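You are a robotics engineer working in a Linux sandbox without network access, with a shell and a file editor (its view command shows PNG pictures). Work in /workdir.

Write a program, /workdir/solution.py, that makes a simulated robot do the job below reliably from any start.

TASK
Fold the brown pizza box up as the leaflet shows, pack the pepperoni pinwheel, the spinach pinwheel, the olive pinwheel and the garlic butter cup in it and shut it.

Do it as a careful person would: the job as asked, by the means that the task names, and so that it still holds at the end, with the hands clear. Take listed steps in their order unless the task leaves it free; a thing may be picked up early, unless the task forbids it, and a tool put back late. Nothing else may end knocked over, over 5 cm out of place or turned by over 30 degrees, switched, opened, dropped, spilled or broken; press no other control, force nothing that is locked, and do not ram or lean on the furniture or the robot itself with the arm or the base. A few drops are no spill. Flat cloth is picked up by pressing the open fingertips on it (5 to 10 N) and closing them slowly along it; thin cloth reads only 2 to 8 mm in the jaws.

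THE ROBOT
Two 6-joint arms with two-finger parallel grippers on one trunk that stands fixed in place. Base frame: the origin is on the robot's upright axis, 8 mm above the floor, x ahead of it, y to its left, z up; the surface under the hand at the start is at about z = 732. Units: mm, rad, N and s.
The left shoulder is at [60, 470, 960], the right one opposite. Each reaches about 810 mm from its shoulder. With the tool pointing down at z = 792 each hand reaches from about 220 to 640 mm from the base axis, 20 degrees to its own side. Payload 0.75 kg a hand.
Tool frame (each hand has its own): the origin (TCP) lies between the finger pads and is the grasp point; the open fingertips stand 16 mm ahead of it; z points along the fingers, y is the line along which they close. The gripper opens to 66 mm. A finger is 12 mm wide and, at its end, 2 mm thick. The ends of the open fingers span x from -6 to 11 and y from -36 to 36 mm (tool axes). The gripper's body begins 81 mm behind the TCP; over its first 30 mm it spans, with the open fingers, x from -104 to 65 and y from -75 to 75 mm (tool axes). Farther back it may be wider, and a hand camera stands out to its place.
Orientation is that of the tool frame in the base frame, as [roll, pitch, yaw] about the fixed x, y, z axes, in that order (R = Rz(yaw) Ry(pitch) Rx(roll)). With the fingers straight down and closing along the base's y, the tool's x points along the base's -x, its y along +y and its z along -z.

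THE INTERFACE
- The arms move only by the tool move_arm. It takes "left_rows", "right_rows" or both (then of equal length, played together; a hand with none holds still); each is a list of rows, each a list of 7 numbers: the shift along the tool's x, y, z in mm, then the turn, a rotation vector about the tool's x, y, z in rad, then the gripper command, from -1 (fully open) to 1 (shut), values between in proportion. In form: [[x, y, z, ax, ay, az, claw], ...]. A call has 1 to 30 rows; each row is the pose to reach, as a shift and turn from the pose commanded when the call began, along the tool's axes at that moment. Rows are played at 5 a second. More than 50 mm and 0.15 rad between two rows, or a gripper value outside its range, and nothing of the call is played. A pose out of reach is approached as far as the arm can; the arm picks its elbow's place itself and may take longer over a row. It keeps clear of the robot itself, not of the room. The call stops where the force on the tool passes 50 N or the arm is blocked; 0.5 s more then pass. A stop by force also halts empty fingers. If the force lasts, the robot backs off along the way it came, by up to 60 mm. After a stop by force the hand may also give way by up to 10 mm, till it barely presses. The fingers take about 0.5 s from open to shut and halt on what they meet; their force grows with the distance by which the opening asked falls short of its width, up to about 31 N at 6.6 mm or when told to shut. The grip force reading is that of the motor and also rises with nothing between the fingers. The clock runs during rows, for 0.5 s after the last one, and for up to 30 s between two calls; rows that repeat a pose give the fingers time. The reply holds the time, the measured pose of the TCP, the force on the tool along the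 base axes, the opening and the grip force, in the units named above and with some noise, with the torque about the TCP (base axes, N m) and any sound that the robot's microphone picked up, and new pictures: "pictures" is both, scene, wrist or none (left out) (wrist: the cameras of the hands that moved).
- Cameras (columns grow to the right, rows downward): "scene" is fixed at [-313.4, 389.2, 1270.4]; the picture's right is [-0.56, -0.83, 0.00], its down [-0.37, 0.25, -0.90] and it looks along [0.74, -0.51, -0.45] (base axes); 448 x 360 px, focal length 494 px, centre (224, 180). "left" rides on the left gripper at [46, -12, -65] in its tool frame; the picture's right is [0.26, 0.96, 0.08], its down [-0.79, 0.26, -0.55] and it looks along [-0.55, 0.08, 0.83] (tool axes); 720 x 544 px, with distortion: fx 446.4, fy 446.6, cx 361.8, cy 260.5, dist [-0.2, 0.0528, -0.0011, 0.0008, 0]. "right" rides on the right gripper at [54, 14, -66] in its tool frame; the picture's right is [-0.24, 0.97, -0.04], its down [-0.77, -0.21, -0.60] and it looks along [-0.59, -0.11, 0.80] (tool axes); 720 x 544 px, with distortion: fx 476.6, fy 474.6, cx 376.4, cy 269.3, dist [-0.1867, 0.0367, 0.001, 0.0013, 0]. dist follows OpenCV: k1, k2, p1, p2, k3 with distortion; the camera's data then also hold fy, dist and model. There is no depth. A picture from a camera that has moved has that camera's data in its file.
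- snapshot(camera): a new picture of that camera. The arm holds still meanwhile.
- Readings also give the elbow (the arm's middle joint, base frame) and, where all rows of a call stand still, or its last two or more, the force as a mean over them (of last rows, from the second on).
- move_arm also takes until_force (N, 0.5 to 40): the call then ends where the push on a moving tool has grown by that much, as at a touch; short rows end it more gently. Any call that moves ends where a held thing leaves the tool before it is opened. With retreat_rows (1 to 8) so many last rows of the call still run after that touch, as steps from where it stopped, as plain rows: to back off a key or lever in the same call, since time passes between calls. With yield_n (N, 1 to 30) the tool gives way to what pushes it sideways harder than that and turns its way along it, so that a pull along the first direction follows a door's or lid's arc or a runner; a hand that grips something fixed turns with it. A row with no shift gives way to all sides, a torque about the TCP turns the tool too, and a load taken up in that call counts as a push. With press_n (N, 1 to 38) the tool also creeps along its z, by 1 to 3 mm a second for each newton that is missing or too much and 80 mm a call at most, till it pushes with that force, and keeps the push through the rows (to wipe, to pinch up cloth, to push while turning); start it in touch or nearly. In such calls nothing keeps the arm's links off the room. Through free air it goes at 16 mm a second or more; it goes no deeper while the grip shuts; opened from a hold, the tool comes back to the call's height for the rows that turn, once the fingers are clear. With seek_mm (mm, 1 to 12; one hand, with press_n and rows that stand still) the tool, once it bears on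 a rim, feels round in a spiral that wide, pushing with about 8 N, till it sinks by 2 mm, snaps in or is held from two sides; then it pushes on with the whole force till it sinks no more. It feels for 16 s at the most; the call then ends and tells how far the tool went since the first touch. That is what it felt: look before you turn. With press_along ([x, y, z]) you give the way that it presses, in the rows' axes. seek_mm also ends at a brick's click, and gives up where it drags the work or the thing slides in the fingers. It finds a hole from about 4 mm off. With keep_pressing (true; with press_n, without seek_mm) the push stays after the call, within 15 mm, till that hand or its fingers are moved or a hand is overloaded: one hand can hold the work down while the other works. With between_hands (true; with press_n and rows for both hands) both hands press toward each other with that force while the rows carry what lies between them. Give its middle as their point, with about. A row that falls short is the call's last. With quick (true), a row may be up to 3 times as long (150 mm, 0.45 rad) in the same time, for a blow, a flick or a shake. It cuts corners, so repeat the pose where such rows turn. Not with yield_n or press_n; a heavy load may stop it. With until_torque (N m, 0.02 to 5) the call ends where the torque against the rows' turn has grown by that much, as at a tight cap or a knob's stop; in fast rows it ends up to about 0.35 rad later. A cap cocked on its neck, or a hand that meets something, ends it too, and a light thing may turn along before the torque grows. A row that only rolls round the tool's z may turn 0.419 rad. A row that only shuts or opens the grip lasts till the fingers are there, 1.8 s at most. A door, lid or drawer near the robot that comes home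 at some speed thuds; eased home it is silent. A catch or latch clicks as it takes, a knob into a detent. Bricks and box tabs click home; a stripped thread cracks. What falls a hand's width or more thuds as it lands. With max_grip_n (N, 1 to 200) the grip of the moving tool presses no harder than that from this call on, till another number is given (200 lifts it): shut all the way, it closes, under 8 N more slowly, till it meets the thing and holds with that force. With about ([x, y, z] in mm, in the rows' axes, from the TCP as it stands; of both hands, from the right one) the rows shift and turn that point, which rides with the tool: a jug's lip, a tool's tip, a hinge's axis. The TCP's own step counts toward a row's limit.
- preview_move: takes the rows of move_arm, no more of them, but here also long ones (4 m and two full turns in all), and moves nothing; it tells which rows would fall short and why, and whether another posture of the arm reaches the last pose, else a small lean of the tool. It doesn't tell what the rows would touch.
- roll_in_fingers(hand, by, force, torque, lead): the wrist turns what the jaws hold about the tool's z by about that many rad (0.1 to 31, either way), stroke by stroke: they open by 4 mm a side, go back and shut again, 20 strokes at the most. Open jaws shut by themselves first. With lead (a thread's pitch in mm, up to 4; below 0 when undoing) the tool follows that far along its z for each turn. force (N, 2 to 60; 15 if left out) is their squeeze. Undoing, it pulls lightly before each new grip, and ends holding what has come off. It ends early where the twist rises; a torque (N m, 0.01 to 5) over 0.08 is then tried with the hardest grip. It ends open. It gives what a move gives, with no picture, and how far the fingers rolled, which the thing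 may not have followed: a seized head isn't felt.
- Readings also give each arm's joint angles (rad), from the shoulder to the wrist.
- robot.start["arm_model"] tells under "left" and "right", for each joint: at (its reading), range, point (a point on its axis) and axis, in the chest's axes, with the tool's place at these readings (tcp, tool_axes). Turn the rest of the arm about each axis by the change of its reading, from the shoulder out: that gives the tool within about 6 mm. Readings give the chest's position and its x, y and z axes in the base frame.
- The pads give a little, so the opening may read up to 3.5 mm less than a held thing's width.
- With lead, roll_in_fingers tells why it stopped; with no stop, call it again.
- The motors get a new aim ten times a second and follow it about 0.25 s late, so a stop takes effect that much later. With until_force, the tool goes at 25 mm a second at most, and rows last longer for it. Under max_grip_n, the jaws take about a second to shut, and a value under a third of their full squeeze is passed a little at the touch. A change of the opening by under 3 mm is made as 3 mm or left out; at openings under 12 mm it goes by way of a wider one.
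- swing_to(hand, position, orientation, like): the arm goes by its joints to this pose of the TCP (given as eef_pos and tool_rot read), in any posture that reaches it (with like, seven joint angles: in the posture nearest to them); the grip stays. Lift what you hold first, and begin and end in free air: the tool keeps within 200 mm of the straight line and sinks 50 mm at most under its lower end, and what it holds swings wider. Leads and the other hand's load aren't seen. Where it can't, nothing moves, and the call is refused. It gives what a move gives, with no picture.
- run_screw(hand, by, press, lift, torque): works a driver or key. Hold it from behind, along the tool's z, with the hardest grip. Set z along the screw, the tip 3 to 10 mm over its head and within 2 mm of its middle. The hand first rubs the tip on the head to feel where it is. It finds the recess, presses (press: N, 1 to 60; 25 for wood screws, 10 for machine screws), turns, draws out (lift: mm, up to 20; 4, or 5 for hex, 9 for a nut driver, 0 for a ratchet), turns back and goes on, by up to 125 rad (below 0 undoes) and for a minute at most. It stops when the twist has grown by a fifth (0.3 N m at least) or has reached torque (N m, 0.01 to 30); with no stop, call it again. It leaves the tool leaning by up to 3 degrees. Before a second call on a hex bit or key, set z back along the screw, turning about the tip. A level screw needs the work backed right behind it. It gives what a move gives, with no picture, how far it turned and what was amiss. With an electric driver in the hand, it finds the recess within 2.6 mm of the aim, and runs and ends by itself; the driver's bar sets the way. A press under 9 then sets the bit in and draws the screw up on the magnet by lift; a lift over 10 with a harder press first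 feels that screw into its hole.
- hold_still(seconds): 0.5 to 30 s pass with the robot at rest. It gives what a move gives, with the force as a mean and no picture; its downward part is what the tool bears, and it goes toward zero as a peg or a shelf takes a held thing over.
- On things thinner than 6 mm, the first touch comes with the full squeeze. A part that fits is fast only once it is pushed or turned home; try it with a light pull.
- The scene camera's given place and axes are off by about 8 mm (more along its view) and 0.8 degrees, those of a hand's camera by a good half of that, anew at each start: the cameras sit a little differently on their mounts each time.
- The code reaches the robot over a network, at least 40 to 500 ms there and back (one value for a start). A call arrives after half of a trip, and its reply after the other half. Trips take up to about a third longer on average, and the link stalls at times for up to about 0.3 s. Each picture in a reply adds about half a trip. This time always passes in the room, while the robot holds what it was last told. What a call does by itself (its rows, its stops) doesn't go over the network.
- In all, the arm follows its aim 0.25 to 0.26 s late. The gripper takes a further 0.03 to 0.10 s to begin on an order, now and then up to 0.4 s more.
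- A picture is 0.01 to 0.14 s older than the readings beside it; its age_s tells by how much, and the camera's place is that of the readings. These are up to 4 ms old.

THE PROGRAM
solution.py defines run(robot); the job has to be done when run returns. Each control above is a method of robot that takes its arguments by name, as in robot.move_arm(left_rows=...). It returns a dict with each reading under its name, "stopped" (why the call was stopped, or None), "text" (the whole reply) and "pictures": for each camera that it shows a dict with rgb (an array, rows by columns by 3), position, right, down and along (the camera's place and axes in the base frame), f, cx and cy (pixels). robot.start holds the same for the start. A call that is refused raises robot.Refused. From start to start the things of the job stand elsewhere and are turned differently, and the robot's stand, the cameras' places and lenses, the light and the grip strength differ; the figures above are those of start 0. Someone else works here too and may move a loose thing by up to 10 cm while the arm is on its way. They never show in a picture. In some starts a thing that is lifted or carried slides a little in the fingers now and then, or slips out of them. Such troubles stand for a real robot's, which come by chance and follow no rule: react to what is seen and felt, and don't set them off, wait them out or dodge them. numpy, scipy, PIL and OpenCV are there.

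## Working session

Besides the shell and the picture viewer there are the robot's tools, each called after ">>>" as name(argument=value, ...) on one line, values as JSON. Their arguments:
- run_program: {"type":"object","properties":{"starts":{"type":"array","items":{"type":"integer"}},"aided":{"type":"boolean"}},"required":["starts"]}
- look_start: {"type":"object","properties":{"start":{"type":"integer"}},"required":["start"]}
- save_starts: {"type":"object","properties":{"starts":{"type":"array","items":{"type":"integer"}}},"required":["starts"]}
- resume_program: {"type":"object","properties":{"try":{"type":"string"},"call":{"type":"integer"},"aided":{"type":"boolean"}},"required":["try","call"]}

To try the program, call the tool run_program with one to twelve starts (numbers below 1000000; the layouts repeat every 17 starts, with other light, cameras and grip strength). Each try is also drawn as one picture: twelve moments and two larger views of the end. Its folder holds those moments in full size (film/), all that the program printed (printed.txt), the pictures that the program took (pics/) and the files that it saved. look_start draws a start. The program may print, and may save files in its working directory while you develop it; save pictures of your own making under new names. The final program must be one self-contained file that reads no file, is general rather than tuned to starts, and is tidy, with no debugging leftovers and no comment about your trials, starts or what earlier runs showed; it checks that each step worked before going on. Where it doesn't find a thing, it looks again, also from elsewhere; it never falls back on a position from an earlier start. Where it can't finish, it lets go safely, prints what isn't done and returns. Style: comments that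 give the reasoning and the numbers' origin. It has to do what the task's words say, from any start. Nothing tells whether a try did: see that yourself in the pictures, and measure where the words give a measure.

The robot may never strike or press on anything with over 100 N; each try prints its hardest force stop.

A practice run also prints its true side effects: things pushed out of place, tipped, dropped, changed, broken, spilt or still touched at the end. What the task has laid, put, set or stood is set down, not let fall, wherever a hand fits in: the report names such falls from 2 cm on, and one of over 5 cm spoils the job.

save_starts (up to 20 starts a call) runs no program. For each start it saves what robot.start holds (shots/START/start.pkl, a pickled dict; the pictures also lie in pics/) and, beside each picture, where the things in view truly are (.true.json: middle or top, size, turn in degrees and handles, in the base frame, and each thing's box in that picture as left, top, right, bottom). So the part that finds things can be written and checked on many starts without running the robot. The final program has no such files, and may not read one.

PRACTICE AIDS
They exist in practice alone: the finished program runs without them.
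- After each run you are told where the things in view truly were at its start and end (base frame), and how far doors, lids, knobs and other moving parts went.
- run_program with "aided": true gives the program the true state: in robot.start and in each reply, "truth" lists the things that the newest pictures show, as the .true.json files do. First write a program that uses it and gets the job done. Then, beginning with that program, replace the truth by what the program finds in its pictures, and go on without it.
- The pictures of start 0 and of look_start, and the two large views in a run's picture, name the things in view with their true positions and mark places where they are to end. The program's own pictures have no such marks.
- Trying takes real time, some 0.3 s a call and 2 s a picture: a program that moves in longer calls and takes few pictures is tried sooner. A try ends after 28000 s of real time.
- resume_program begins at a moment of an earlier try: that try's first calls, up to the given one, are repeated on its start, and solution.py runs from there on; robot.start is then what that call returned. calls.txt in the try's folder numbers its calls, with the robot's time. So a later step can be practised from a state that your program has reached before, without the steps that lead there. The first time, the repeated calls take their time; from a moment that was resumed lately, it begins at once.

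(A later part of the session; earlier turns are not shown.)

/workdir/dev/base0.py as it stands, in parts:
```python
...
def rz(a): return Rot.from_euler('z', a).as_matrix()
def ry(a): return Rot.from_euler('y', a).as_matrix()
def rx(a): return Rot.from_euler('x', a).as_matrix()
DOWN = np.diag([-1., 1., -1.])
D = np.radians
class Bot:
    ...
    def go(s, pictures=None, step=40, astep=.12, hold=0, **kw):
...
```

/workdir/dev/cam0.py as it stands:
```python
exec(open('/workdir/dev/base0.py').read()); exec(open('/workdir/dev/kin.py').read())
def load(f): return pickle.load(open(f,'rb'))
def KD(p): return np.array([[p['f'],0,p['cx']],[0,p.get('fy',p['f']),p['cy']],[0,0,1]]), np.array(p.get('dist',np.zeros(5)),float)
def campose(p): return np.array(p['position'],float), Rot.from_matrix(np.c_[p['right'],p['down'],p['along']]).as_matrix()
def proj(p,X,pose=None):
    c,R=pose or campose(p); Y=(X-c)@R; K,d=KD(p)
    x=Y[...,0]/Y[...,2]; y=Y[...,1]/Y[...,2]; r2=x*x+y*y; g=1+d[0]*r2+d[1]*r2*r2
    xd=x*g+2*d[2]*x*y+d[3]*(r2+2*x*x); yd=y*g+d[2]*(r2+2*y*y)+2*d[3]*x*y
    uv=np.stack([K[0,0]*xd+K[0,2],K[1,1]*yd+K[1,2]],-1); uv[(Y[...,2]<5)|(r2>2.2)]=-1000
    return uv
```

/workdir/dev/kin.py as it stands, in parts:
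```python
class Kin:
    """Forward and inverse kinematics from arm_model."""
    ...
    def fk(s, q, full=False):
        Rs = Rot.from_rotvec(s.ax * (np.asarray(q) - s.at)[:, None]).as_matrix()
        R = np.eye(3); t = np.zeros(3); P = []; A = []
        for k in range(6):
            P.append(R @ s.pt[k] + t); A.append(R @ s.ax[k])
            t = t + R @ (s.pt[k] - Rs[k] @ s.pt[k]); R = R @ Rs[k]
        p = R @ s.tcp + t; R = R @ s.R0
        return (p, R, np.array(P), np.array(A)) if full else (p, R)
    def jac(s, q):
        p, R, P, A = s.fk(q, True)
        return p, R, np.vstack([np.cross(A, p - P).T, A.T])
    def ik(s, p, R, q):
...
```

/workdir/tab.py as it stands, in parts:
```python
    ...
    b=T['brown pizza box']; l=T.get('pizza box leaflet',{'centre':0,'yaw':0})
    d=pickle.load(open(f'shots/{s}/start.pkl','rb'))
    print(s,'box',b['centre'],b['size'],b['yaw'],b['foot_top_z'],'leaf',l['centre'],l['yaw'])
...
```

View /workdir/v/a.png

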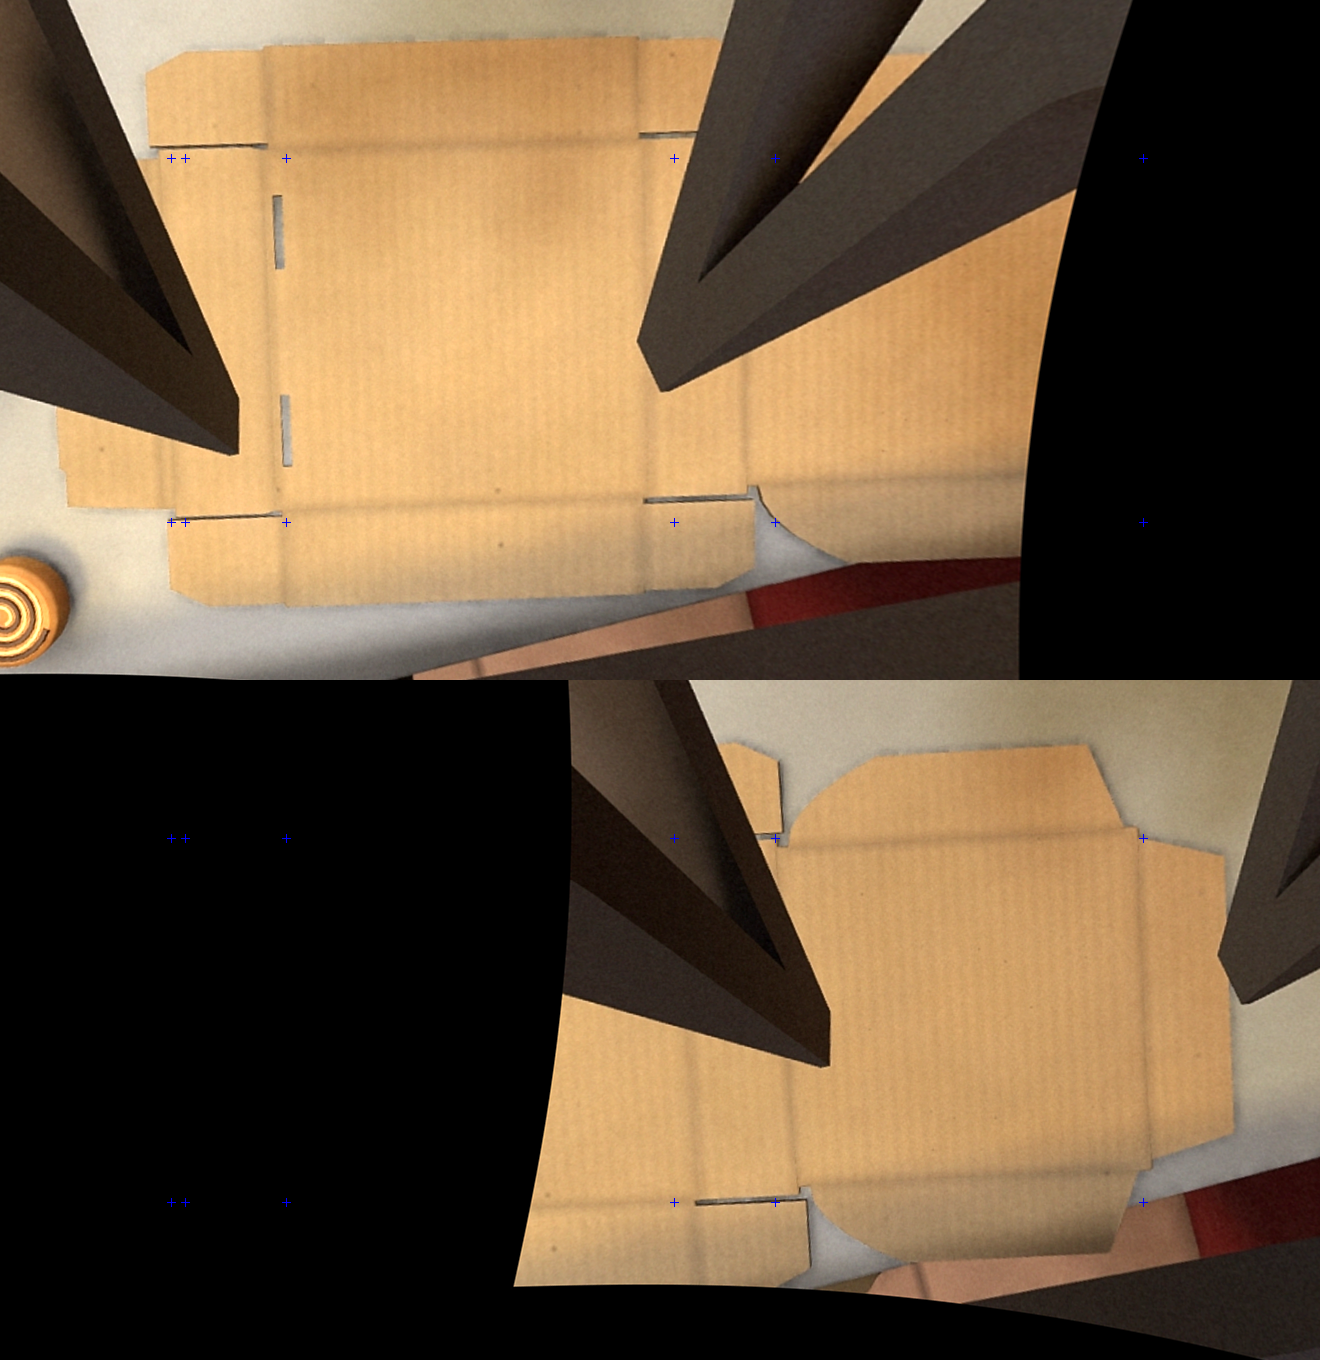

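```bash
cd /workdir && cat > dev/fit0.py <<'E'
exec(open('dev/cam0.py').read())
from scipy.optimize import least_squares
half=np.array([(0,202),(32,202),(35,205),(65,205),(68,202),(87.5,202),(87.5,152),(94,152),(130,152),(139,133),(139,93.5),(141.5,93.5),(141.5,-93.5),(139,-93.5),(139,-131),(130,-150),(94,-150),
 (88,-154),(101,-162),(112,-172),(121,-185),(128,-200),(128,-306),(86.3,-322),(86.3,-329),(81,-329),(70,-371),(0,-371)],float)
def samples(half):
    P=[];N=[];I=[]
    slot=np.array([(32,87.5),(68,87.5),(68,92),(32,92),(32,87.5)],float)
    for off,poly in ((0,half),(100,slot)):
      for i,(a,b) in enumerate(zip(poly[:-1],poly[1:])):
        L=np.linalg.norm(b-a)
        if L<4.4: continue
        n=max(1,int(L/4)); t=(b-a)/L; nn=np.array([-t[1],t[0]])
        for f in (np.arange(n)+.5)/n:
            for s in (1,-1):
                P.append([*((a+(b-a)*f)*[s,1]),0]); N.append([nn[0]*s,nn[1],0]); I.append(off+i+f)
    return np.array(P),np.array(N),np.array(I)
def chroma(p):
    f=cv2.GaussianBlur(p['rgb'].astype(np.float32),(0,0),.8)
    dark=cv2.dilate((f[...,0]<95).astype(np.uint8),np.ones((1,1),np.uint8))
    dark=cv2.dilate(cv2.morphologyEx(dark,cv2.MORPH_OPEN,np.ones((7,7),np.uint8)),np.ones((9,9),np.uint8))
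    return np.log((f[...,0]+8)/(f[...,2]+8)),dark.astype(np.float32)
def fit(p,Rb,cb,half):
    P,N,I=samples(half); P=P@Rb.T+cb; N=N@Rb.T
    ch,dark=chroma(p); c,R=campose(p)
    for rng,sc in ((70,20),(60,12),(40,8),(30,5),(16,3),(8,1.5),(5,.8),(4,.6)):
        X=P.copy(); X[:,2]+=np.where(((c-P)*N).sum(1)>0,-1.5,1.5)
        T=np.cross([0,0,1],N)
        uv=proj(p,X,(c,R)); t=proj(p,X+T*.5,(c,R))-uv; t/=np.linalg.norm(t,axis=1)[:,None]+1e-9
        n=np.c_[-t[:,1],t[:,0]]; mm=((proj(p,X+N*.5,(c,R))-uv)*n).sum(1)*2; n*=np.sign(mm)[:,None]
        s=np.arange(-rng,rng+1.); g=(uv[:,None]+n[:,None]*s[None,:,None]).astype(np.float32)
        pr=cv2.remap(ch,g,None,cv2.INTER_LINEAR); bad=cv2.remap(dark,g,None,cv2.INTER_LINEAR,borderValue=1)
        d=(pr[:,:-2]-pr[:,2:])*((bad[:,:-2]+bad[:,2:])==0)
        k=d[:,1:-1].argmax(1)+1; a=np.arange(len(k)); ok=(d[a,k]>.05)&(d[a,k-1]!=0)&(d[a,k+1]!=0)&(bad[:,rng]==0)
        off=s[k+1]+.5*(d[a,k-1]-d[a,k+1])/(d[a,k-1]-2*d[a,k]+d[a,k+1]-1e-9)
        if rng>10: ok&=I<100
        m=uv+n*off[:,None]
        def res(x): return np.r_[((proj(p,X[ok],(c+x[:3],Rot.from_rotvec(x[3:]/300).as_matrix()@R))-m[ok])*n[ok]).sum(1),x*.02*sc]
        r=least_squares(res,np.zeros(6),loss='cauchy',f_scale=sc); c=c+r.x[:3]; R=Rot.from_rotvec(r.x[3:]/300).as_matrix()@R
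    e=r.fun[:-6]
    return c,R,I[ok],-e/np.abs(mm[ok]),e
if __name__=='__main__':
  run='runs/004_start10'; Rb=rz(D(3)); cb=np.array([384,-146,742.7]); out={}; II=[];EE=[]
  np.set_printoptions(precision=1,suppress=True,linewidth=200)
  for h in ('right','left'):
    for k in range(16):
        o=load(f'{run}/{h}{k}.pkl'); p=o['pictures'][h]
        c,R,I,e,px=fit(p,Rb,cb,half); c0,R0=campose(p)
        tcp=np.array(o[h+'_eef_pos']); t1=c+R@R0.T@(tcp-c0); Rt=Rot.from_euler('xyz',o[h+'_tool_rot']).as_matrix()
        rv=np.degrees(Rot.from_matrix(R@R0.T).as_rotvec())
        print(h,k,len(e),'med %.2f'%np.median(np.abs(px)),'dcam',c-c0,'dtcp',t1-tcp,'rot',rv,'tool',Rt.T@rv,'track',tcp-o['cmd'][0])
        if np.median(np.abs(px))<1: out[h,k]=(c,R); II+=list(I); EE+=list(e)
  pickle.dump(out,open('v/poses.pkl','wb'))
  for k in (3,4,5):
    c,R,I,e,px=fit(load(f'runs/003_start0/v{k}.pkl')['pictures']['right'],rz(D(-8)),np.array([339,-142,733.3]),half); II+=list(I); EE+=list(e)
  II=np.array(II);EE=np.array(EE)
  for i in sorted(set(II.astype(int))):
    print(i,half[i] if i<100 else '',['%.1f'%np.median(EE[(II>=i+a)&(II<i+a+.51)]) for a in (0,.49)],end='; ')
E
python3 dev/fit0.py 2>&1 | grep -v Warn
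```

```text
right 0 217 med 0.18 dcam [-7.4  1.8 -3.8] dtcp [-6.2  2.1 -3.7] rot [ 0.3 -1.  -0.9] tool [-0.8 -0.9  0.6] track [0.6 1.8 0.6]
right 1 80 med 0.13 dcam [-34.9  -1.9 -24.9] dtcp [-23.2   1.3 -19.7] rot [ 2.  -9.4  1.2] tool [9.2 2.4 1.4] track [-0.8  1.8 -6. ]
right 2 219 med 0.34 dcam [-6.6  4.2 -1.5] dtcp [-5.7  6.  -2.8] rot [ 1.5 -1.1 -0.4] tool [-1.6  1.   0.4] track [ 2.  -0.5  2.1]
right 3 122 med 0.12 dcam [-7.1  2.9 -1.7] dtcp [-6.6  5.2 -1.4] rot [ 1.6 -0.4  0.5] tool [-1.7  0.4 -0.1] track [-2.2  2.3 -8.5]
right 4 171 med 0.24 dcam [-3.   1.1 -4.5] dtcp [-1.  -0.1 -4.4] rot [-0.7 -1.2 -0.5] tool [ 1.3 -0.5  0.5] track [ -3.4  -0.3 -10.3]
right 5 114 med 0.24 dcam [-14.2  -2.5  -7.7] dtcp [-8.9 -0.4 -5.2] rot [ 1.3 -4.   0.6] tool [ 3.8 -1.4  1.2] track [ -1.7  -0.7 -11.3]
right 6 134 med 0.20 dcam [-5.1  3.1 -1.3] dtcp [-4.1  4.7 -2.1] rot [ 1.2 -1.1 -0.5] tool [-1.6  0.6  0.2] track [0.2 1.7 6.7]
right 7 151 med 0.28 dcam [ 2.3  4.1 -0.8] dtcp [3.1 4.9 0.1] rot [ 0.6 -0.7  0. ] tool [ 0.6 -0.7  0.3] track [ 1.2 -0.1 -2.3]
right 8 228 med 0.30 dcam [ 0.2  0.4 -3.8] dtcp [ 2.1 -0.6 -5.1] rot [-1.1 -1.4 -0.5] tool [1.5 1.  0.2] track [-1.5  2.1  2. ]
right 9 107 med 0.17 dcam [ 52.7 -27.8  32.1] dtcp [ 42.3 -15.1  29.6] rot [ 8.1  5.5 -5.5] tool [-4.5 10.   2.5] track [ 0.5 -1.4  2.1]
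right 10 114 med 0.16 dcam [ 7.3  8.3 10.1] dtcp [ 5.2 10.6  9.1] rot [ 1.6  1.4 -0.1] tool [0.8 1.6 1. ] track [ 2.1  0.2 -1.6]
right 11 154 med 0.17 dcam [ 0.6  4.8 -1.4] dtcp [ 3.1  5.3 -2.7] rot [ 0.1 -1.9 -0.5] tool [0.8 1.7 0.2] track [-2.2  2.6  3.2]
right 12 213 med 0.24 dcam [-7.1  5.5 -0.1] dtcp [-5.8  8.6 -0.7] rot [ 2.  -0.8  0.5] tool [-1.2  1.9  0.1] track [ 0.8  0.3 -3.6]
right 13 102 med 0.17 dcam [ 1.1  4.7 -1.3] dtcp [-0.7  6.3 -0.8] rot [1.1 1.  0.9] tool [-0.5 -1.6  0.1] track [ 0.   1.8 -0.9]
right 14 140 med 0.14 dcam [-3.8  1.3 -3.5] dtcp [-2.7  1.8 -2.7] rot [ 0.5 -0.8 -0.2] tool [-0.4 -0.9  0.1] track [-0.2 -1.5  4. ]
right 15 155 med 0.27 dcam [-6.3 -3.5 -9.1] dtcp [-4.1 -2.6 -8.3] rot [ 0.6 -1.5 -0.1] tool [-1.3 -0.8 -0.6] track [-1.   1.2 -3.1]
left 0 191 med 0.19 dcam [-3.3 -1.6 -5.4] dtcp [-2.2 -0.4 -4. ] rot [ 0.5 -1.2  0.6] tool [ 0.4 -1.3  0.2] track [0.5 5.6 0.1]
left 1 118 med 0.16 dcam [-1.8 -0.9 -5.5] dtcp [-0.8  2.2 -4.2] rot [ 1.3 -1.2  1.8] tool [-0.4 -2.1 -1.4] track [-0.7  0.7  2.2]
left 2 135 med 0.17 dcam [-4.3 -0.7 -5.9] dtcp [-3.3  2.2 -4.8] rot [ 1.7 -0.9  0.9] tool [-0.8 -1.9 -0.6] track [ -0.7   2.3 -19.3]
left 3 198 med 0.12 dcam [ 1.4 -0.7 -1.7] dtcp [ 3.4  0.6 -0.1] rot [ 0.7 -1.8  0.6] tool [-1.9 -0.6 -0.2] track [  3.9   1.2 -10.3]
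left 4 292 med 0.24 dcam [-0.6 -2.8 -0.7] dtcp [ 1.5 -2.  -2.2] rot [ 1.4 -0.8  1.5] tool [ 1.5  1.4 -0.8] track [-0.8 -0.   1.5]
left 5 156 med 0.12 dcam [ 0.1 -4.8  1.1] dtcp [ 2.  -3.5 -0.1] rot [ 1.2 -1.   0.9] tool [ 1.   1.5 -0.2] track [ -0.3   5.8 -19.2]
left 6 381 med 0.22 dcam [ 3.3 -3.2  2.1] dtcp [ 5.5 -2.5  2.6] rot [ 0.4 -1.6  0.6] tool [-1.4  1.  -0.2] track [  0.7   0.1 -10. ]
left 7 223 med 0.20 dcam [ 1.5  0.8 -2.3] dtcp [ 3.6  2.8 -2.8] rot [ 1.4 -1.3  0.7] tool [-1.8  0.9 -0.4] track [-0.9  0.4  2.5]
left 8 225 med 0.16 dcam [ 0.5 -0.5 -1. ] dtcp [3.8 1.9 1.3] rot [ 0.9 -2.6  1.4] tool [-2.6 -0.  -1.7] track [2.2 0.3 1.6]
left 9 102 med 0.18 dcam [ 1.4  0.2 -0.2] dtcp [4.1 2.8 0.1] rot [ 1.5 -1.7  1.1] tool [-2.1  0.7 -1. ] track [ -0.9   3.1 -19.6]
left 10 330 med 0.29 dcam [ 1.8 -0.9  0.3] dtcp [ 4.7  1.2 -0.8] rot [ 1.5 -1.5  1.2] tool [-1.2  1.9 -1. ] track [ -0.6  -0.7 -15.7]
left 11 72 med 0.08 dcam [ -0.6   6.3 -12.7] dtcp [  2.4   8.9 -11. ] rot [ 1.5 -2.3  0.9] tool [-2.3 -1.7 -0.5] track [4.5 1.7 2.1]
left 12 263 med 0.19 dcam [-0.7 -1.7 -1.3] dtcp [ 1.1 -0.1 -4. ] rot [ 2.4 -0.4  1.3] tool [ 0.9  2.2 -1.5] track [ -0.9  -1.9 -18.5]
left 13 126 med 0.18 dcam [-1.   0.1 -1.1] dtcp [ 0.7  2.3 -3.8] rot [ 2.3 -0.7  0.8] tool [-0.7  2.3 -0.9] track [  0.3   2.3 -17.8]
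left 14 202 med 0.22 dcam [-7.  -2.  -6.4] dtcp [-7.3 -0.8 -6.8] rot [ 1.3  0.1 -0.6] tool [-1.3 -0.2  0.5] track [  1.6   1.8 -12.2]
left 15 214 med 0.25 dcam [-0.9 -0.2 -1.4] dtcp [ 1.   2.1 -4.7] rot [ 2.7 -0.7  1.1] tool [-0.4  2.4 -1.7] track [ 0.6 -1.3  2.9]
0 [  0. 202.] ['0.0', '0.0']; 2 [ 35. 205.] ['-0.0', '-0.0']; 4 [ 68. 202.] ['0.0', '-0.1']; 5 [ 87.5 202. ] ['-1.3', '-0.1']; 6 [ 87.5 152. ] ['-2.9', '-2.9']; 7 [ 94. 152.] ['0.0', '0.1']; 8 [130. 152.] ['-0.2', '-0.0']; 9 [139. 133.] ['0.5', '0.4']; 11 [141.5  93.5] ['-0.0', '-0.1']; 13 [139.  -93.5] ['0.2', '0.3']; 14 [ 139. -131.] ['-0.0', '-0.2']; 15 [ 130. -150.] ['0.1', '0.1']; 16 [  94. -150.] ['1.1', '1.1']; 17 [  88. -154.] ['1.3', '1.7']; 18 [ 101. -162.] ['1.5', '1.2']; 19 [ 112. -172.] ['0.5', '0.3']; 20 [ 121. -185.] ['0.0', '0.2']; 21 [ 128. -200.] ['0.3', '0.2']; 22 [ 128. -306.] ['-0.4', '-0.2']; 23 [  86.3 -322. ] ['-0.2', '-0.2']; 24 [  86.3 -329. ] ['-1.0', '-1.0']; 25 [  81. -329.] ['-0.1', '-0.3']; 26 [  70. -371.] ['-0.0', '-0.0']; 100  ['-0.2', '-0.2']; 101  ['-0.3', '-0.3']; 102  ['-0.1', '-0.1']; 103  ['-0.1', '-0.1']; 
```

```bash
cd /workdir && cat > dev/a1.py <<'E'
exec(open('dev/cam0.py').read())
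np.set_printoptions(precision=2,suppress=True,linewidth=200)
st=load('shots/10/start.pkl')
for h in ('right','left'):
    K=Kin(st['arm_model'][h],np.array([0,0,960.])); qp=K.at
    for k in range(11):
        o=load(f'runs/004_start10/{h}{k}.pkl'); q=np.array(o[h+'_joint angles'])[K.IDX]
        qc,e=K.ik(*o['cmd'],q); p,R,J=K.jac(q)
        tau=J.T@np.r_[np.array(o[h+'_mean force'])/1000,o[h+'_wrist_torque']]
        print(h,k,''.join('+' if d>0 else '-' for d in q-qp),'lag mrad',np.round((qc-q)*1000),'tau',tau,'fk',np.round(p-o[h+'_eef_pos'],1),o[h+'_finger_gap']); qp=q
E
python3 dev/a1.py
```

```text
right 0 -+-+++ lag mrad [-2. -5. 16.  4. -5. -2.] tau [ 0.92  1.4   2.61 -0.18  2.25 -0.01] fk [ 0.2 -0.5  0.6] 66.0
right 1 --+--- lag mrad [ -1. -14.   0.  -7.   7.   1.] tau [ 0.61  0.06 -1.6  -0.02 -1.1   0.07] fk [ 0.2 -0.1  0.4] 0.0
right 2 ++-+++ lag mrad [ 2. -1. 10.  3. -6.  6.] tau [-0.2   1.65  3.2  -0.05  2.43 -0.  ] fk [-0.2  0.4  0.3] 65.5
right 3 --+--- lag mrad [-10. -25.  13.  18.  -7. -22.] tau [ 0.24  0.31 -1.8   0.04 -0.92  0.03] fk [-0.1  0.1  0.4] 32.7
right 4 ---++- lag mrad [  0. -20. -11.  -8.   6.  -2.] tau [-0.04  1.31  1.1  -0.16 -0.09  0.02] fk [-0.1  0.1 -0. ] 65.5
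right 5 +---+- lag mrad [  1. -21.  -9.  -6.   7.  -1.] tau [-0.09  1.36  0.9   0.31 -0.28  0.04] fk [0.1 0.  0.1] 0.0
right 6 -+-+-+ lag mrad [-3. 10.  7. -0. -7.  5.] tau [ 0.16 -0.87 -0.81  0.12 -0.16  0.  ] fk [-0.6  0.1 -0.3] 65.8
right 7 +-+--- lag mrad [ 3. -9.  2.  3.  5. -3.] tau [ 0.3  -0.02 -1.76 -0.19 -0.92  0.02] fk [0.3 0.2 0.1] 32.9
right 8 -+-++- lag mrad [ -2.   7.  -4. -12.   1.   4.] tau [ 0.35  0.44  2.13 -0.27  1.12 -0.01] fk [0.5 0.4 0.4] 65.8
right 9 ++-+++ lag mrad [ 4. 11. -9. -2.  6.  8.] tau [ 0.56  0.6   2.22 -0.32  1.41 -0.03] fk [ 0.1 -0.1  0.4] 0.0
right 10 +-+--+ lag mrad [  8. -10.   6. -18.  -5.  23.] tau [-0.35  0.11 -1.53  0.02 -0.75  0.  ] fk [-0.4 -0.2  0.2] 65.8
left 0 ++---+ lag mrad [ -0.  14. -24.  18.  -2. -13.] tau [-0.49  0.12  1.82  0.12  1.39  0.01] fk [ 0.2  0.2 -0.4] 66.0
left 1 -+-++- lag mrad [ -3.   9. -11.  10.   3.  -1.] tau [ 0.21  1.04  2.13  0.01  2.24 -0.03] fk [ 0.6  0.2 -0.3] 0.0
left 2 --++-- lag mrad [ -1. -38.  11.   6. -14.  -4.] tau [-0.39 -0.19 -2.6   0.03 -2.18  0.03] fk [-0.4  0.4 -0.5] 65.5
left 3 +-+--- lag mrad [  5. -33.  14.   9. -11.  -5.] tau [ 0.19  0.31 -1.75 -0.13 -1.14  0.01] fk [-0.1 -0.2  0.1] 32.7
left 4 -+-++- lag mrad [ -3.   8. -11.   9.   8.  -3.] tau [ 0.07  1.38  2.74 -0.02  2.28  0.04] fk [0.3 0.  0. ] 65.5
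left 5 +-+--+ lag mrad [  5. -30.   1.   2. -10.   2.] tau [ 0.12  0.22 -2.1  -0.11 -1.62 -0.05] fk [ 0.3 -0.   0.6] 0.0
left 6 +-+--+ lag mrad [ -2. -28.   4.  13.  -3.  -6.] tau [ 0.51  0.3  -1.67 -0.11 -1.24  0.04] fk [ 0.2  0.1 -0.2] 66.0
left 7 -+-+++ lag mrad [-4.  8. -7. 13.  4. -2.] tau [ 0.1   0.64  2.28 -0.03  1.38 -0.06] fk [ 0.7  0.3 -0.1] 32.9
left 8 ++--++ lag mrad [ 3.  0.  5.  6. -2.  1.] tau [-0.82  1.14  2.61  0.14  2.08 -0.03] fk [ 0.5 -0.   0.3] 66.0
left 9 --++-- lag mrad [ -4. -42.  12.  16.  -9. -11.] tau [ 0.3  -0.42 -2.58 -0.09 -2.24 -0.01] fk [0.3 0.1 0.1] 0.0
left 10 --++-- lag mrad [ -5. -39.  16.   7. -12.  -4.] tau [ 0.26 -0.51 -2.62 -0.03 -1.91  0.05] fk [-0.3  0.1 -0.1] 65.5
```

```bash
cd /workdir && cat > dev/e3.py <<'E'
def run(robot):
    np.set_printoptions(precision=1,suppress=True,linewidth=200)
    b = Bot(robot); h='left'
    K=Kin(robot.start['arm_model'][h],np.array([0,0,960.]))
    def rep(t):
        o=b.last; q=np.array(o[h+'_joint angles'])[K.IDX]; qc,e=K.ik(*b.cmd[h],q); p,R,J=K.jac(q)
        F=np.array(o.get(h+'_mean force',o[h+'_force']))
        tau=J.T@np.r_[F/1000,o[h+'_wrist_torque']]
        print(t,'cmd',b.cmd[h][0],'read',np.array(o[h+'_eef_pos']),'lag',np.round((qc-q)*1000).astype(int),'F',F,'tau',tau)
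    b.go(right=([330, -450, 1000], DOWN))
    p=np.array([300,0,800.]); R=rz(D(-60))@DOWN
    b.go(left=(p,R,1),hold=2); rep('a')
    b.last=robot.hold_still(seconds=3); rep('still')
    for d,n in (([0,0,4],7),([0,0,-4],7),([4,0,0],3),([-4,0,0],3),([0,0,-8],11)):
        for i in range(n):
            p=p+d; b.go(left=(p,R),hold=2); rep('s')
    p=np.array([300,0,790.]); b.go(left=(p,R),hold=2); rep('up')
    o=b.go(left=(p-[0,0,60],R),until_force=4); rep('uf'); print([l for l in o['text'].split('\n') if not l.startswith(('left_','right_','chest'))])
    o=b.last=robot.move_arm(left_rows=[[0,0,0,0,0,0,1]]*8,press_n=10,keep_pressing=True); rep('press'); print([l for l in o['text'].split('\n') if not l.startswith(('left_','right_','chest'))])
    b.last=robot.hold_still(seconds=2); rep('still')
    o=b.last=robot.move_arm(left_rows=[[0,0,0,0,0,0,1]]*3); rep('zero')
    o=b.last=robot.move_arm(left_rows=[[0,0,-40,0,0,0,1]]*3); rep('up40')
    print(robot.preview_move(left_rows=[[0,0,0,0,0,0,1]]))
    b.last=robot.swing_to(hand='left',position=[300,0,820],orientation=list(Rot.from_matrix(R).as_euler('xyz'))); b.cmd[h]=(np.array([300,0,820.]),R); rep('swing'); print(b.last['clock'],o['clock'])
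    o=b.last=robot.move_arm(left_rows=[[0,0,0,0,0,0,1]]*3); rep('zero')
    b.go(left=([300,0,800.],R),hold=2); rep('a')
    print(' '*3000)
E
cat dev/base0.py dev/kin.py dev/e3.py > solution.py
```

```text
(no output)
```

>>> run_program(starts=[10])

```text
start 10: the program ran to its end; ended at 72 s after 44 calls; force stops 0; side effects: none; picture: runs/005_start10/film.png
truly, at the start (base frame, mm): brown pizza box middle [384.0, -146.0, 743.0], turned -177.0 degrees; pepperoni pinwheel middle [394.0, 124.0, 751.0], turned -59.0 degrees; brown pizza box inside top [384.0, -148.0, 744.0], turned -177.0 degrees; spinach pinwheel middle [289.0, 244.0, 751.0], turned -138.0 degrees; olive pinwheel middle [523.0, 200.0, 751.0], turned 175.0 degrees; garlic butter cup middle [566.0, 50.0, 752.0], turned 0.0 degrees; brown pizza box right side middle [267.0, -152.0, 743.0], turned to 0.0 degrees (shut 90.0, open 0.0); brown pizza box front wall middle [378.0, -24.0, 743.0], turned to -0.0 degrees (shut 90.0, open 0.0); brown pizza box right front ear middle [261.0, -30.0, 743.0], turned to -0.0 degrees (shut 90.0, open 0.0); brown pizza box wall top middle [377.0, 5.0, 743.0], turned to -0.0 degrees (shut 90.0, open 0.0); brown pizza box back wall middle [390.0, -269.0, 743.0], turned to -0.0 degrees (shut 90.0, open 0.0); brown pizza box right back ear middle [273.0, -274.0, 743.0], turned to 0.0 degrees (shut 90.0, open 0.0); brown pizza box inner wall middle [376.0, 33.0, 743.0], turned to 0.0 degrees (shut 90.0, open 0.0); brown pizza box left side middle [501.0, -141.0, 743.0], turned to 0.0 degrees (shut 90.0, open 0.0); brown pizza box left front ear middle [495.0, -19.0, 743.0], turned to -0.0 degrees (shut 90.0, open 0.0); brown pizza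 box left back ear middle [507.0, -263.0, 743.0], turned to 0.0 degrees (shut 90.0, open 0.0)
truly, at the end (base frame, mm): brown pizza box middle [387.0, -153.0, 743.0], turned -177.0 degrees; pepperoni pinwheel middle [394.0, 124.0, 751.0], turned -59.0 degrees; brown pizza box inside top [387.0, -154.0, 744.0], turned -177.0 degrees; spinach pinwheel middle [289.0, 244.0, 751.0], turned -138.0 degrees; olive pinwheel middle [523.0, 200.0, 751.0], turned 175.0 degrees; garlic butter cup middle [566.0, 50.0, 752.0], turned 0.0 degrees; brown pizza box right front ear middle [265.0, -36.0, 743.0], turned to 0.0 degrees (shut 90.0, open 0.0); brown pizza box wall top middle [381.0, -2.0, 743.0], turned to -0.3 degrees (shut 90.0, open 0.0); brown pizza box inner wall middle [379.0, 27.0, 743.0], turned to 0.4 degrees (shut 90.0, open 0.0); brown pizza box front wall middle [382.0, -31.0, 743.0], turned to 0.0 degrees (shut 90.0, open 0.0); brown pizza box right side middle [270.0, -158.0, 743.0], turned to 0.0 degrees (shut 90.0, open 0.0); brown pizza box left front ear middle [499.0, -25.0, 743.0], turned to 0.0 degrees (shut 90.0, open 0.0); brown pizza box left side middle [504.0, -147.0, 743.0], turned to 0.0 degrees (shut 90.0, open 0.0); brown pizza box right lid wing middle [291.0, -400.0, 743.0], turned to 0.0 degrees (shut 90.0, open 0.0); brown pizza box lid flap middle [403.0, -504.0, 743.0], turned to -0.0 degrees (shut 90.0, open 0.0); brown pizza box lid middle [398.0, -392.0, 743.0], turned to 0.0 degrees (shut 90.0, open 0.0)
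truly, parts that move: brown pizza box right side turns from 90 (shut) to 0 (open) degrees: 0 at the start, 0 to 0 on the way, 0 at the end; brown pizza box front wall turns from 90 (shut) to 0 (open) degrees: -0 at the start, -0 to -0 on the way, 0 at the end; brown pizza box right front ear turns from 90 (shut) to 0 (open) degrees: -0 at the start, -0 to -0 on the way, 0 at the end; brown pizza box wall top turns from 90 (shut) to 0 (open) degrees: -0 at the start, -0.7 to -0 on the way, -0.3 at the end; brown pizza box back wall turns from 90 (shut) to 0 (open) degrees: -0 at the start, -0 to -0 on the way, -0 at the end; brown pizza box right back ear turns from 90 (shut) to 0 (open) degrees: 0 at the start, 0 to 0 on the way, 0 at the end; brown pizza box inner wall turns from 90 (shut) to 0 (open) degrees: 0 at the start, 0 to 0.8 on the way, 0.4 at the end; brown pizza box left side turns from 90 (shut) to 0 (open) degrees: 0 at the start, 0 to 0 on the way, 0 at the end
```

```bash
cd /workdir; cat runs/005*/printed.txt | sed 's/  */ /g'
```

```text
a cmd [300. 0. 800.] read [300.4 1.5 803.7] lag [ -1 12 -10 5 0 -10] F [-3.1 6.6 0.9] tau [-0.2 0.8 2.3 -0. 1.6 0. ]
still cmd [300. 0. 800.] read [300.4 1.5 803.7] lag [ -1 12 -10 5 0 -10] F [-3.3 6.8 1.8] tau [-0.2 0.4 2.2 0. 1.7 0.1]
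s cmd [300. 0. 804.] read [300.8 0.2 804.9] lag [-1 6 -6 5 8 -7] F [-3.6 7. 0.8] tau [-0.1 0.6 2.2 0.1 1.4 0. ]
s cmd [300. 0. 808.] read [300.5 1. 805.1] lag [-1 -1 -8 5 13 -7] F [-1.8 3.3 -0.4] tau [0. 0.6 1.1 0.1 0.6 0.1]
s cmd [300. 0. 812.] read [299.6 2.7 805.7] lag [ -1 -7 -10 5 7 -7] F [-2.3 4.6 -1.1] tau [-0.1 1.2 1.8 0.1 0.8 0.1]
s cmd [300. 0. 816.] read [299.4 3.1 805.8] lag [ -1 -13 -13 5 13 -7] F [-0.5 0.8 -1.7] tau [-0. 0.8 0.6 0.1 -0. 0. ]
s cmd [300. 0. 820.] read [298.8 4.3 806.3] lag [ -1 -19 -12 5 11 -7] F [-1.4 2.6 -2.5] tau [0. 1.6 1.5 0. 0.4 0. ]
s cmd [300. 0. 824.] read [298.5 5.4 806.8] lag [ -1 -25 -15 5 13 -7] F [-0.6 1.5 -2.9] tau [-0.2 1.6 1.1 0.1 0.2 0.1]
s cmd [300. 0. 828.] read [298.4 5.2 809.5] lag [ -1 -31 -8 5 9 -5] F [-0.5 0.7 -3.2] tau [ 0. 1.6 0.9 0.1 -0. 0.1]
s cmd [300. 0. 824.] read [298.3 5.2 809.5] lag [ -1 -25 -5 5 -1 -5] F [ 0.1 0.3 -2. ] tau [-0.1 1.2 0.7 0. 0.2 0. ]
s cmd [300. 0. 820.] read [299. 3.7 809.5] lag [ -1 -19 -2 5 -1 -5] F [ 0.2 -0.2 -1.3] tau [-0.1 0.8 0.5 0. 0.1 0. ]
s cmd [300. 0. 816.] read [300.1 1.4 809.2] lag [ -1 -13 2 5 2 -5] F [ 1.8 -4. -0.2] tau [ 0.1 -0.4 -1.2 0.1 -0.7 0. ]
s cmd [300. 0. 812.] read [300.5 1.4 807.6] lag [-1 -7 -1 7 2 -5] F [ 2.4 -3.4 -0.4] tau [-0.3 -0.5 -1.3 -0.1 -0.9 -0. ]
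s cmd [300. 0. 808.] read [300.5 1.4 807.6] lag [-1 -1 2 7 -6 -5] F [ 0.5 -1.2 0.8] tau [ 0. -0.4 -0.5 0. -0.1 0. ]
s cmd [300. 0. 804.] read [301.6 -0.4 807.9] lag [-1 5 4 7 -5 -5] F [ 0.5 -1. 1.6] tau [-0. -0.9 -0.6 0. -0. 0. ]
s cmd [300. 0. 800.] read [301.8 -1.3 805.1] lag [-1 6 6 7 -5 -5] F [0.3 0. 2.4] tau [-0.1 -1.1 -0.5 -0. 0.1 -0. ]
s cmd [304. 0. 800.] read [303.6 -0.5 802.6] lag [-2 5 -3 7 1 -8] F [-3.8 6.7 1.3] tau [0.1 0.4 2. 0.1 1.4 0. ]
s cmd [308. 0. 800.] read [306.9 0.1 802.7] lag [ -4 9 -9 7 4 -10] F [-4.2 7.3 0.9] tau [0.2 0.7 2.4 0.1 1.6 0. ]
s cmd [312. 0. 800.] read [311.5 -0.6 802.3] lag [-3 7 -4 7 2 -9] F [-4.6 8.1 0.6] tau [0.1 1. 2.7 0.1 1.7 0.1]
s cmd [308. 0. 800.] read [311. -0.9 802.3] lag [ 1 0 9 7 -4 -5] F [-0.1 0.1 1.3] tau [-0. -0.6 -0.3 0. 0.1 0. ]
s cmd [304. 0. 800.] read [307.1 0.4 799.1] lag [ 3 -7 10 7 -6 -3] F [ 2. -3. 0.9] tau [-0.2 -0.9 -1.2 -0. -0.5 -0. ]
s cmd [300. 0. 800.] read [302.4 1.2 795.8] lag [ 3 -13 11 7 -7 -3] F [ 2.5 -4.3 0.4] tau [-0.1 -0.9 -1.6 0. -0.9 0. ]
s cmd [300. 0. 792.] read [303.2 -0.4 794.3] lag [ 3 0 10 7 -6 -3] F [ 1.3 -2.4 1.8] tau [-0. -1.2 -1.2 0. -0.4 0. ]
s cmd [300. 0. 784.] read [303.1 -1.2 789.5] lag [ 3 9 4 7 -3 -5] F [ 1.1 -1.3 2.7] tau [-0.2 -1.5 -1.1 -0. -0.2 0. ]
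s cmd [300. 0. 776.] read [302.8 -1.4 782.4] lag [ 1 9 5 7 -5 -5] F [ 0.8 -1. 2.3] tau [-0.2 -1.2 -0.8 -0. -0. 0. ]
s cmd [300. 0. 768.] read [302.9 -1.8 774.5] lag [ 1 10 6 7 -5 -5] F [ 0.6 -0.8 2.1] tau [-0.1 -1.1 -0.7 0. -0. 0. ]
s cmd [300. 0. 760.] read [302.6 -1.5 766.1] lag [ 1 9 7 7 -7 -5] F [ 0.7 -0.6 2.5] tau [-0.2 -1.3 -0.8 0. 0. 0. ]
s cmd [300. 0. 752.] read [303. -1.5 761.3] lag [ 1 14 6 7 -11 -5] F [-2.9 5.5 8.6] tau [ 0. -3.1 0.1 0. 1.5 -0. ]
s cmd [300. 0. 744.] read [304.2 -3.6 761.3] lag [ 1 28 10 9 -19 -5] F [-5. 9.6 16.9] tau [-0. -6.5 -0.3 0. 2.5 0. ]
s cmd [300. 0. 736.] read [305.5 -6.3 761.4] lag [ 1 41 15 9 -26 -5] F [-5.9 11.3 21.9] tau [ 0. -8.7 -1. 0. 2.9 0. ]
s cmd [300. 0. 728.] read [307.5 -9.7 761.3] lag [ 1 56 17 9 -28 -5] F [-7. 13.3 27.7] tau [ -0. -11.4 -1.7 0. 3.4 0.1]
s cmd [300. 0. 720.] read [309.4 -13. 761.4] lag [ 1 68 16 10 -29 -5] F [-8. 15.2 32.2] tau [ 0.1 -13.4 -2.3 0. 3.7 0. ]
s cmd [300. 0. 712.] read [310.8 -15.8 761.4] lag [ 1 86 14 10 -26 -5] F [-8.2 15.4 37.5] tau [ 0.1 -16.3 -3.7 0. 3.6 0. ]
up cmd [300. 0. 790.] read [301.1 3.3 774.4] lag [ 1 -38 16 10 -5 -5] F [ 4.2 -8.1 -3.5] tau [-0. -0. -2.4 -0.1 -2. -0. ]
STOP stopped in row 2 (left hand): the force on the tool changed by as much as was asked; the commanded pose now lies on the row's line, as far along as the tool got
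uf cmd [300. 0. 730.] read [304.3 -2.6 761.5] lag [ 1 53 13 10 -59 -5] F [ 0.6 -1.9 4.5] tau [ 0.2 -3. -2.1 0. -0.6 -0. ]
['clock: 59.5', "left joints allow a turn about the tool's z of: [2.967, -2.967]", "stopped in row 2 (left hand): the force on the tool changed by as much as was asked; the commanded pose now lies on the row's line, as far along as the tool got"]
press cmd [300. 0. 730.] read [304.5 -3.5 761.3] lag [ 3 53 13 9 -55 -3] F [-2.4 4.6 8.9] tau [ 0. -3.4 -0.3 -0. 1.3 0. ]
['clock: 61.9', "left joints allow a turn about the tool's z of: [2.967, -2.967]"]
still cmd [300. 0. 730.] read [304.5 -3.6 761.3] lag [ 3 53 13 9 -55 -3] F [-4.6 9.1 12.6] tau [-0. -4.5 0.4 -0.1 2.2 -0. ]
zero cmd [300. 0. 730.] read [304.5 -3.6 761.3] lag [ 3 53 13 9 -55 -3] F [-4.5 9. 12.5] tau [-0. -4.4 0.5 -0.1 2.3 -0. ]
up40 cmd [300. 0. 730.] read [300.2 4.6 768.5] lag [ 3 65 15 7 -116 -3] F [ 1.5 -2.7 -3.3] tau [-0. 0.9 -0.4 -0.1 -0.9 -0. ]
{'stopped': None, 'text': 'every row is in reach', 'every row is in reach': '', 'pictures': {}}
swing cmd [300. 0. 820.] read [297.6 8. 792.4] lag [ 1 -51 -2 3 2 -3] F [ 3. -3.8 -2.7] tau [-0.5 0.5 -1. -0.2 -1.1 0. ]
69.2 67.7
zero cmd [300. 0. 820.] read [297.4 8.2 792.6] lag [ 1 -51 -2 3 1 -3] F [ 2.7 -4.5 -3.5] tau [-0.1 0.7 -1. -0.1 -1.3 -0. ]
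a cmd [300. 0. 800.] read [298.9 4. 789.9] lag [ 1 -20 1 3 -7 -3] F [ 2.5 -4.3 0.2] tau [-0.1 -0.8 -1.5 -0.1 -0.8 -0. ]
 
```

```bash
cd /workdir && cat > dev/a2.py <<'E'
exec(open('dev/cam0.py').read())
from scipy.optimize import least_squares
obs={0:[(0,345),(447,170)],1:[(598-448,359),(845-448,152)],5:[(1207-896,719-360),(1224-896,520-360)],6:[(263,853-720),(352,1079-720)],8:[(1198-896,1079-720),(1209-896,870-720)],7:[(0,972-720),(824-448,995-720)],12:[(592-448,719-360),(770-448,553-360)]}
rays=[]
for s,P in obs.items():
    p=load(f'shots/{s}/start.pkl')['pictures']['scene']; c,R=campose(p)
    for u,v in P: rays.append((c,R@[(u-p['cx'])/p['f'],(v-p['cy'])/p['f'],1]))
r=least_squares(lambda x:[(c+d*(x[1]-c[2])/d[2])[0]-x[0] for c,d in rays],[160,830]); print(r.x,r.fun.round())
ims=[]
for s in (1,4,5,6,7,8,12,14,15,16):
    p=load(f'shots/{s}/start.pkl')['pictures']['scene']
    y,x=np.meshgrid(700-np.arange(0,1700,3.),1100-np.arange(0,1100,3.))
    im=cv2.remap(p['rgb'][...,::-1],proj(p,np.stack([x,y,0*x+742],-1)).astype(np.float32),None,cv2.INTER_LINEAR)
    for X in range(0,1100,200): cv2.line(im,(0,(1100-X)//3),(600,(1100-X)//3),(0,160,0))
    for Y in range(-800,700,200): cv2.line(im,((700-Y)//3,0),((700-Y)//3,400),(0,160,0) if Y else (255,0,0))
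    cv2.putText(im,str(s),(5,20),0,.7,(0,255,255),2); ims.append(im)
cv2.imwrite('v/a.png',cv2.resize(np.vstack([np.hstack(ims[k*3+1:k*3+4]) for k in range(3)]),None,fx=.8,fy=.8,interpolation=cv2.INTER_AREA))
E
python3 dev/a2.py
```

```text
[170.4763519  863.06539642] [ -6. -14. -14.  28.   6.  23.  -5.  -3.  -0.  -1.  -0.   5. -29.  11.]
```

View /workdir/v/a.png

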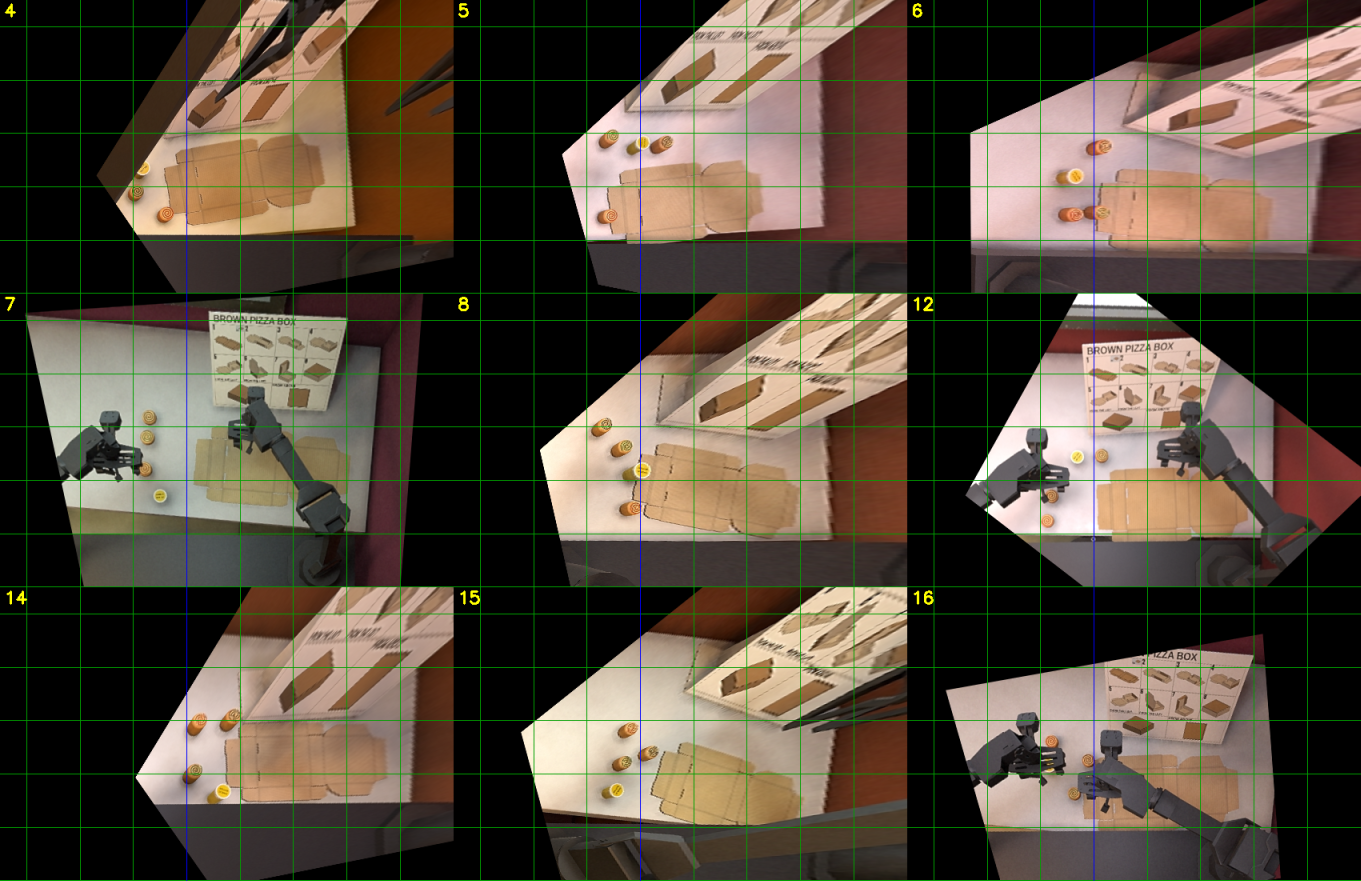

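```bash
cd /workdir
cat > dev/e4.py <<'E'
def run(robot):
    b = Bot(robot); rng=np.random.default_rng(3); H=('left','right')
    K={h:Kin(robot.start['arm_model'][h],np.array([0,0,960.])) for h in H}
    data=[]
    def jmove(Q,n,hold):
        rows={}
        for h in H:
            p0,R0=b.cmd[h]; q0=cur[h]; r=[]
            for k in range(1,n+1+hold):
                p,R=K[h].fk(q0+(Q[h]-q0)*min(k,n)/n)
                r.append([*map(float,R0.T@(p-p0)),*map(float,Rot.from_matrix(R0.T@R).as_rotvec()),-1.])
            rows[h+'_rows']=r; b.cmd[h]=(p,R)
        b.last=robot.move_arm(**rows)
        for h in H:
            data.append(dict(h=h,qc=Q[h],d=Q[h]-cur[h],n=n,hold=hold,q=np.array(b.last[h+'_joint angles'])[Kin.IDX],F=b.last.get(h+'_mean force',b.last[h+'_force']),T=b.last[h+'_wrist_torque'],text=b.last['text'])); cur[h]=Q[h]
    cur={}
    for h in H:
        p,R=K[h].fk(K[h].at); cur[h]=K[h].at; b.cmd[h]=(p,R)
        robot.swing_to(hand=h,position=list(p),orientation=list(Rot.from_matrix(R).as_euler('xyz')))
    for it in range(14):
        Q={}
        for h,sg in zip(H,(1,-1)):
            while True:
                az=-sg*rng.uniform(0.2,.55); r=rng.uniform(280,520)
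                p=np.array([60+r*np.cos(az),sg*470+r*np.sin(az),rng.uniform(870,920)])
                R=rz(az)@ry(-D(rng.uniform(-15,50)))@rx(D(rng.uniform(-35,35)))@rz(rng.uniform(-1,1))@DOWN
                q,e=K[h].ik(p,R,K[h].at)
                if e<.1 and q[2]>.5 and q[4]>.45: break
            Q[h]=q
        jmove(Q,min(28,int(max(np.abs(Q[h]-cur[h]).sum() for h in H)/.11)+3),0)
        s={h:rng.choice([-1,1],6)*np.array([.04,.09,.07,.06,.05,.06]) for h in H}
        n=[4,8,16][it%3]
        jmove({h:Q[h]+s[h] for h in H},n,[0,2][it%2]); jmove(Q,n,[0,2][it%2])
    pickle.dump((robot.start['arm_model'],data),open('fr.pkl','wb'))
E
cat dev/base0.py dev/kin.py dev/e4.py > solution.py
```

```text
(no output)
```

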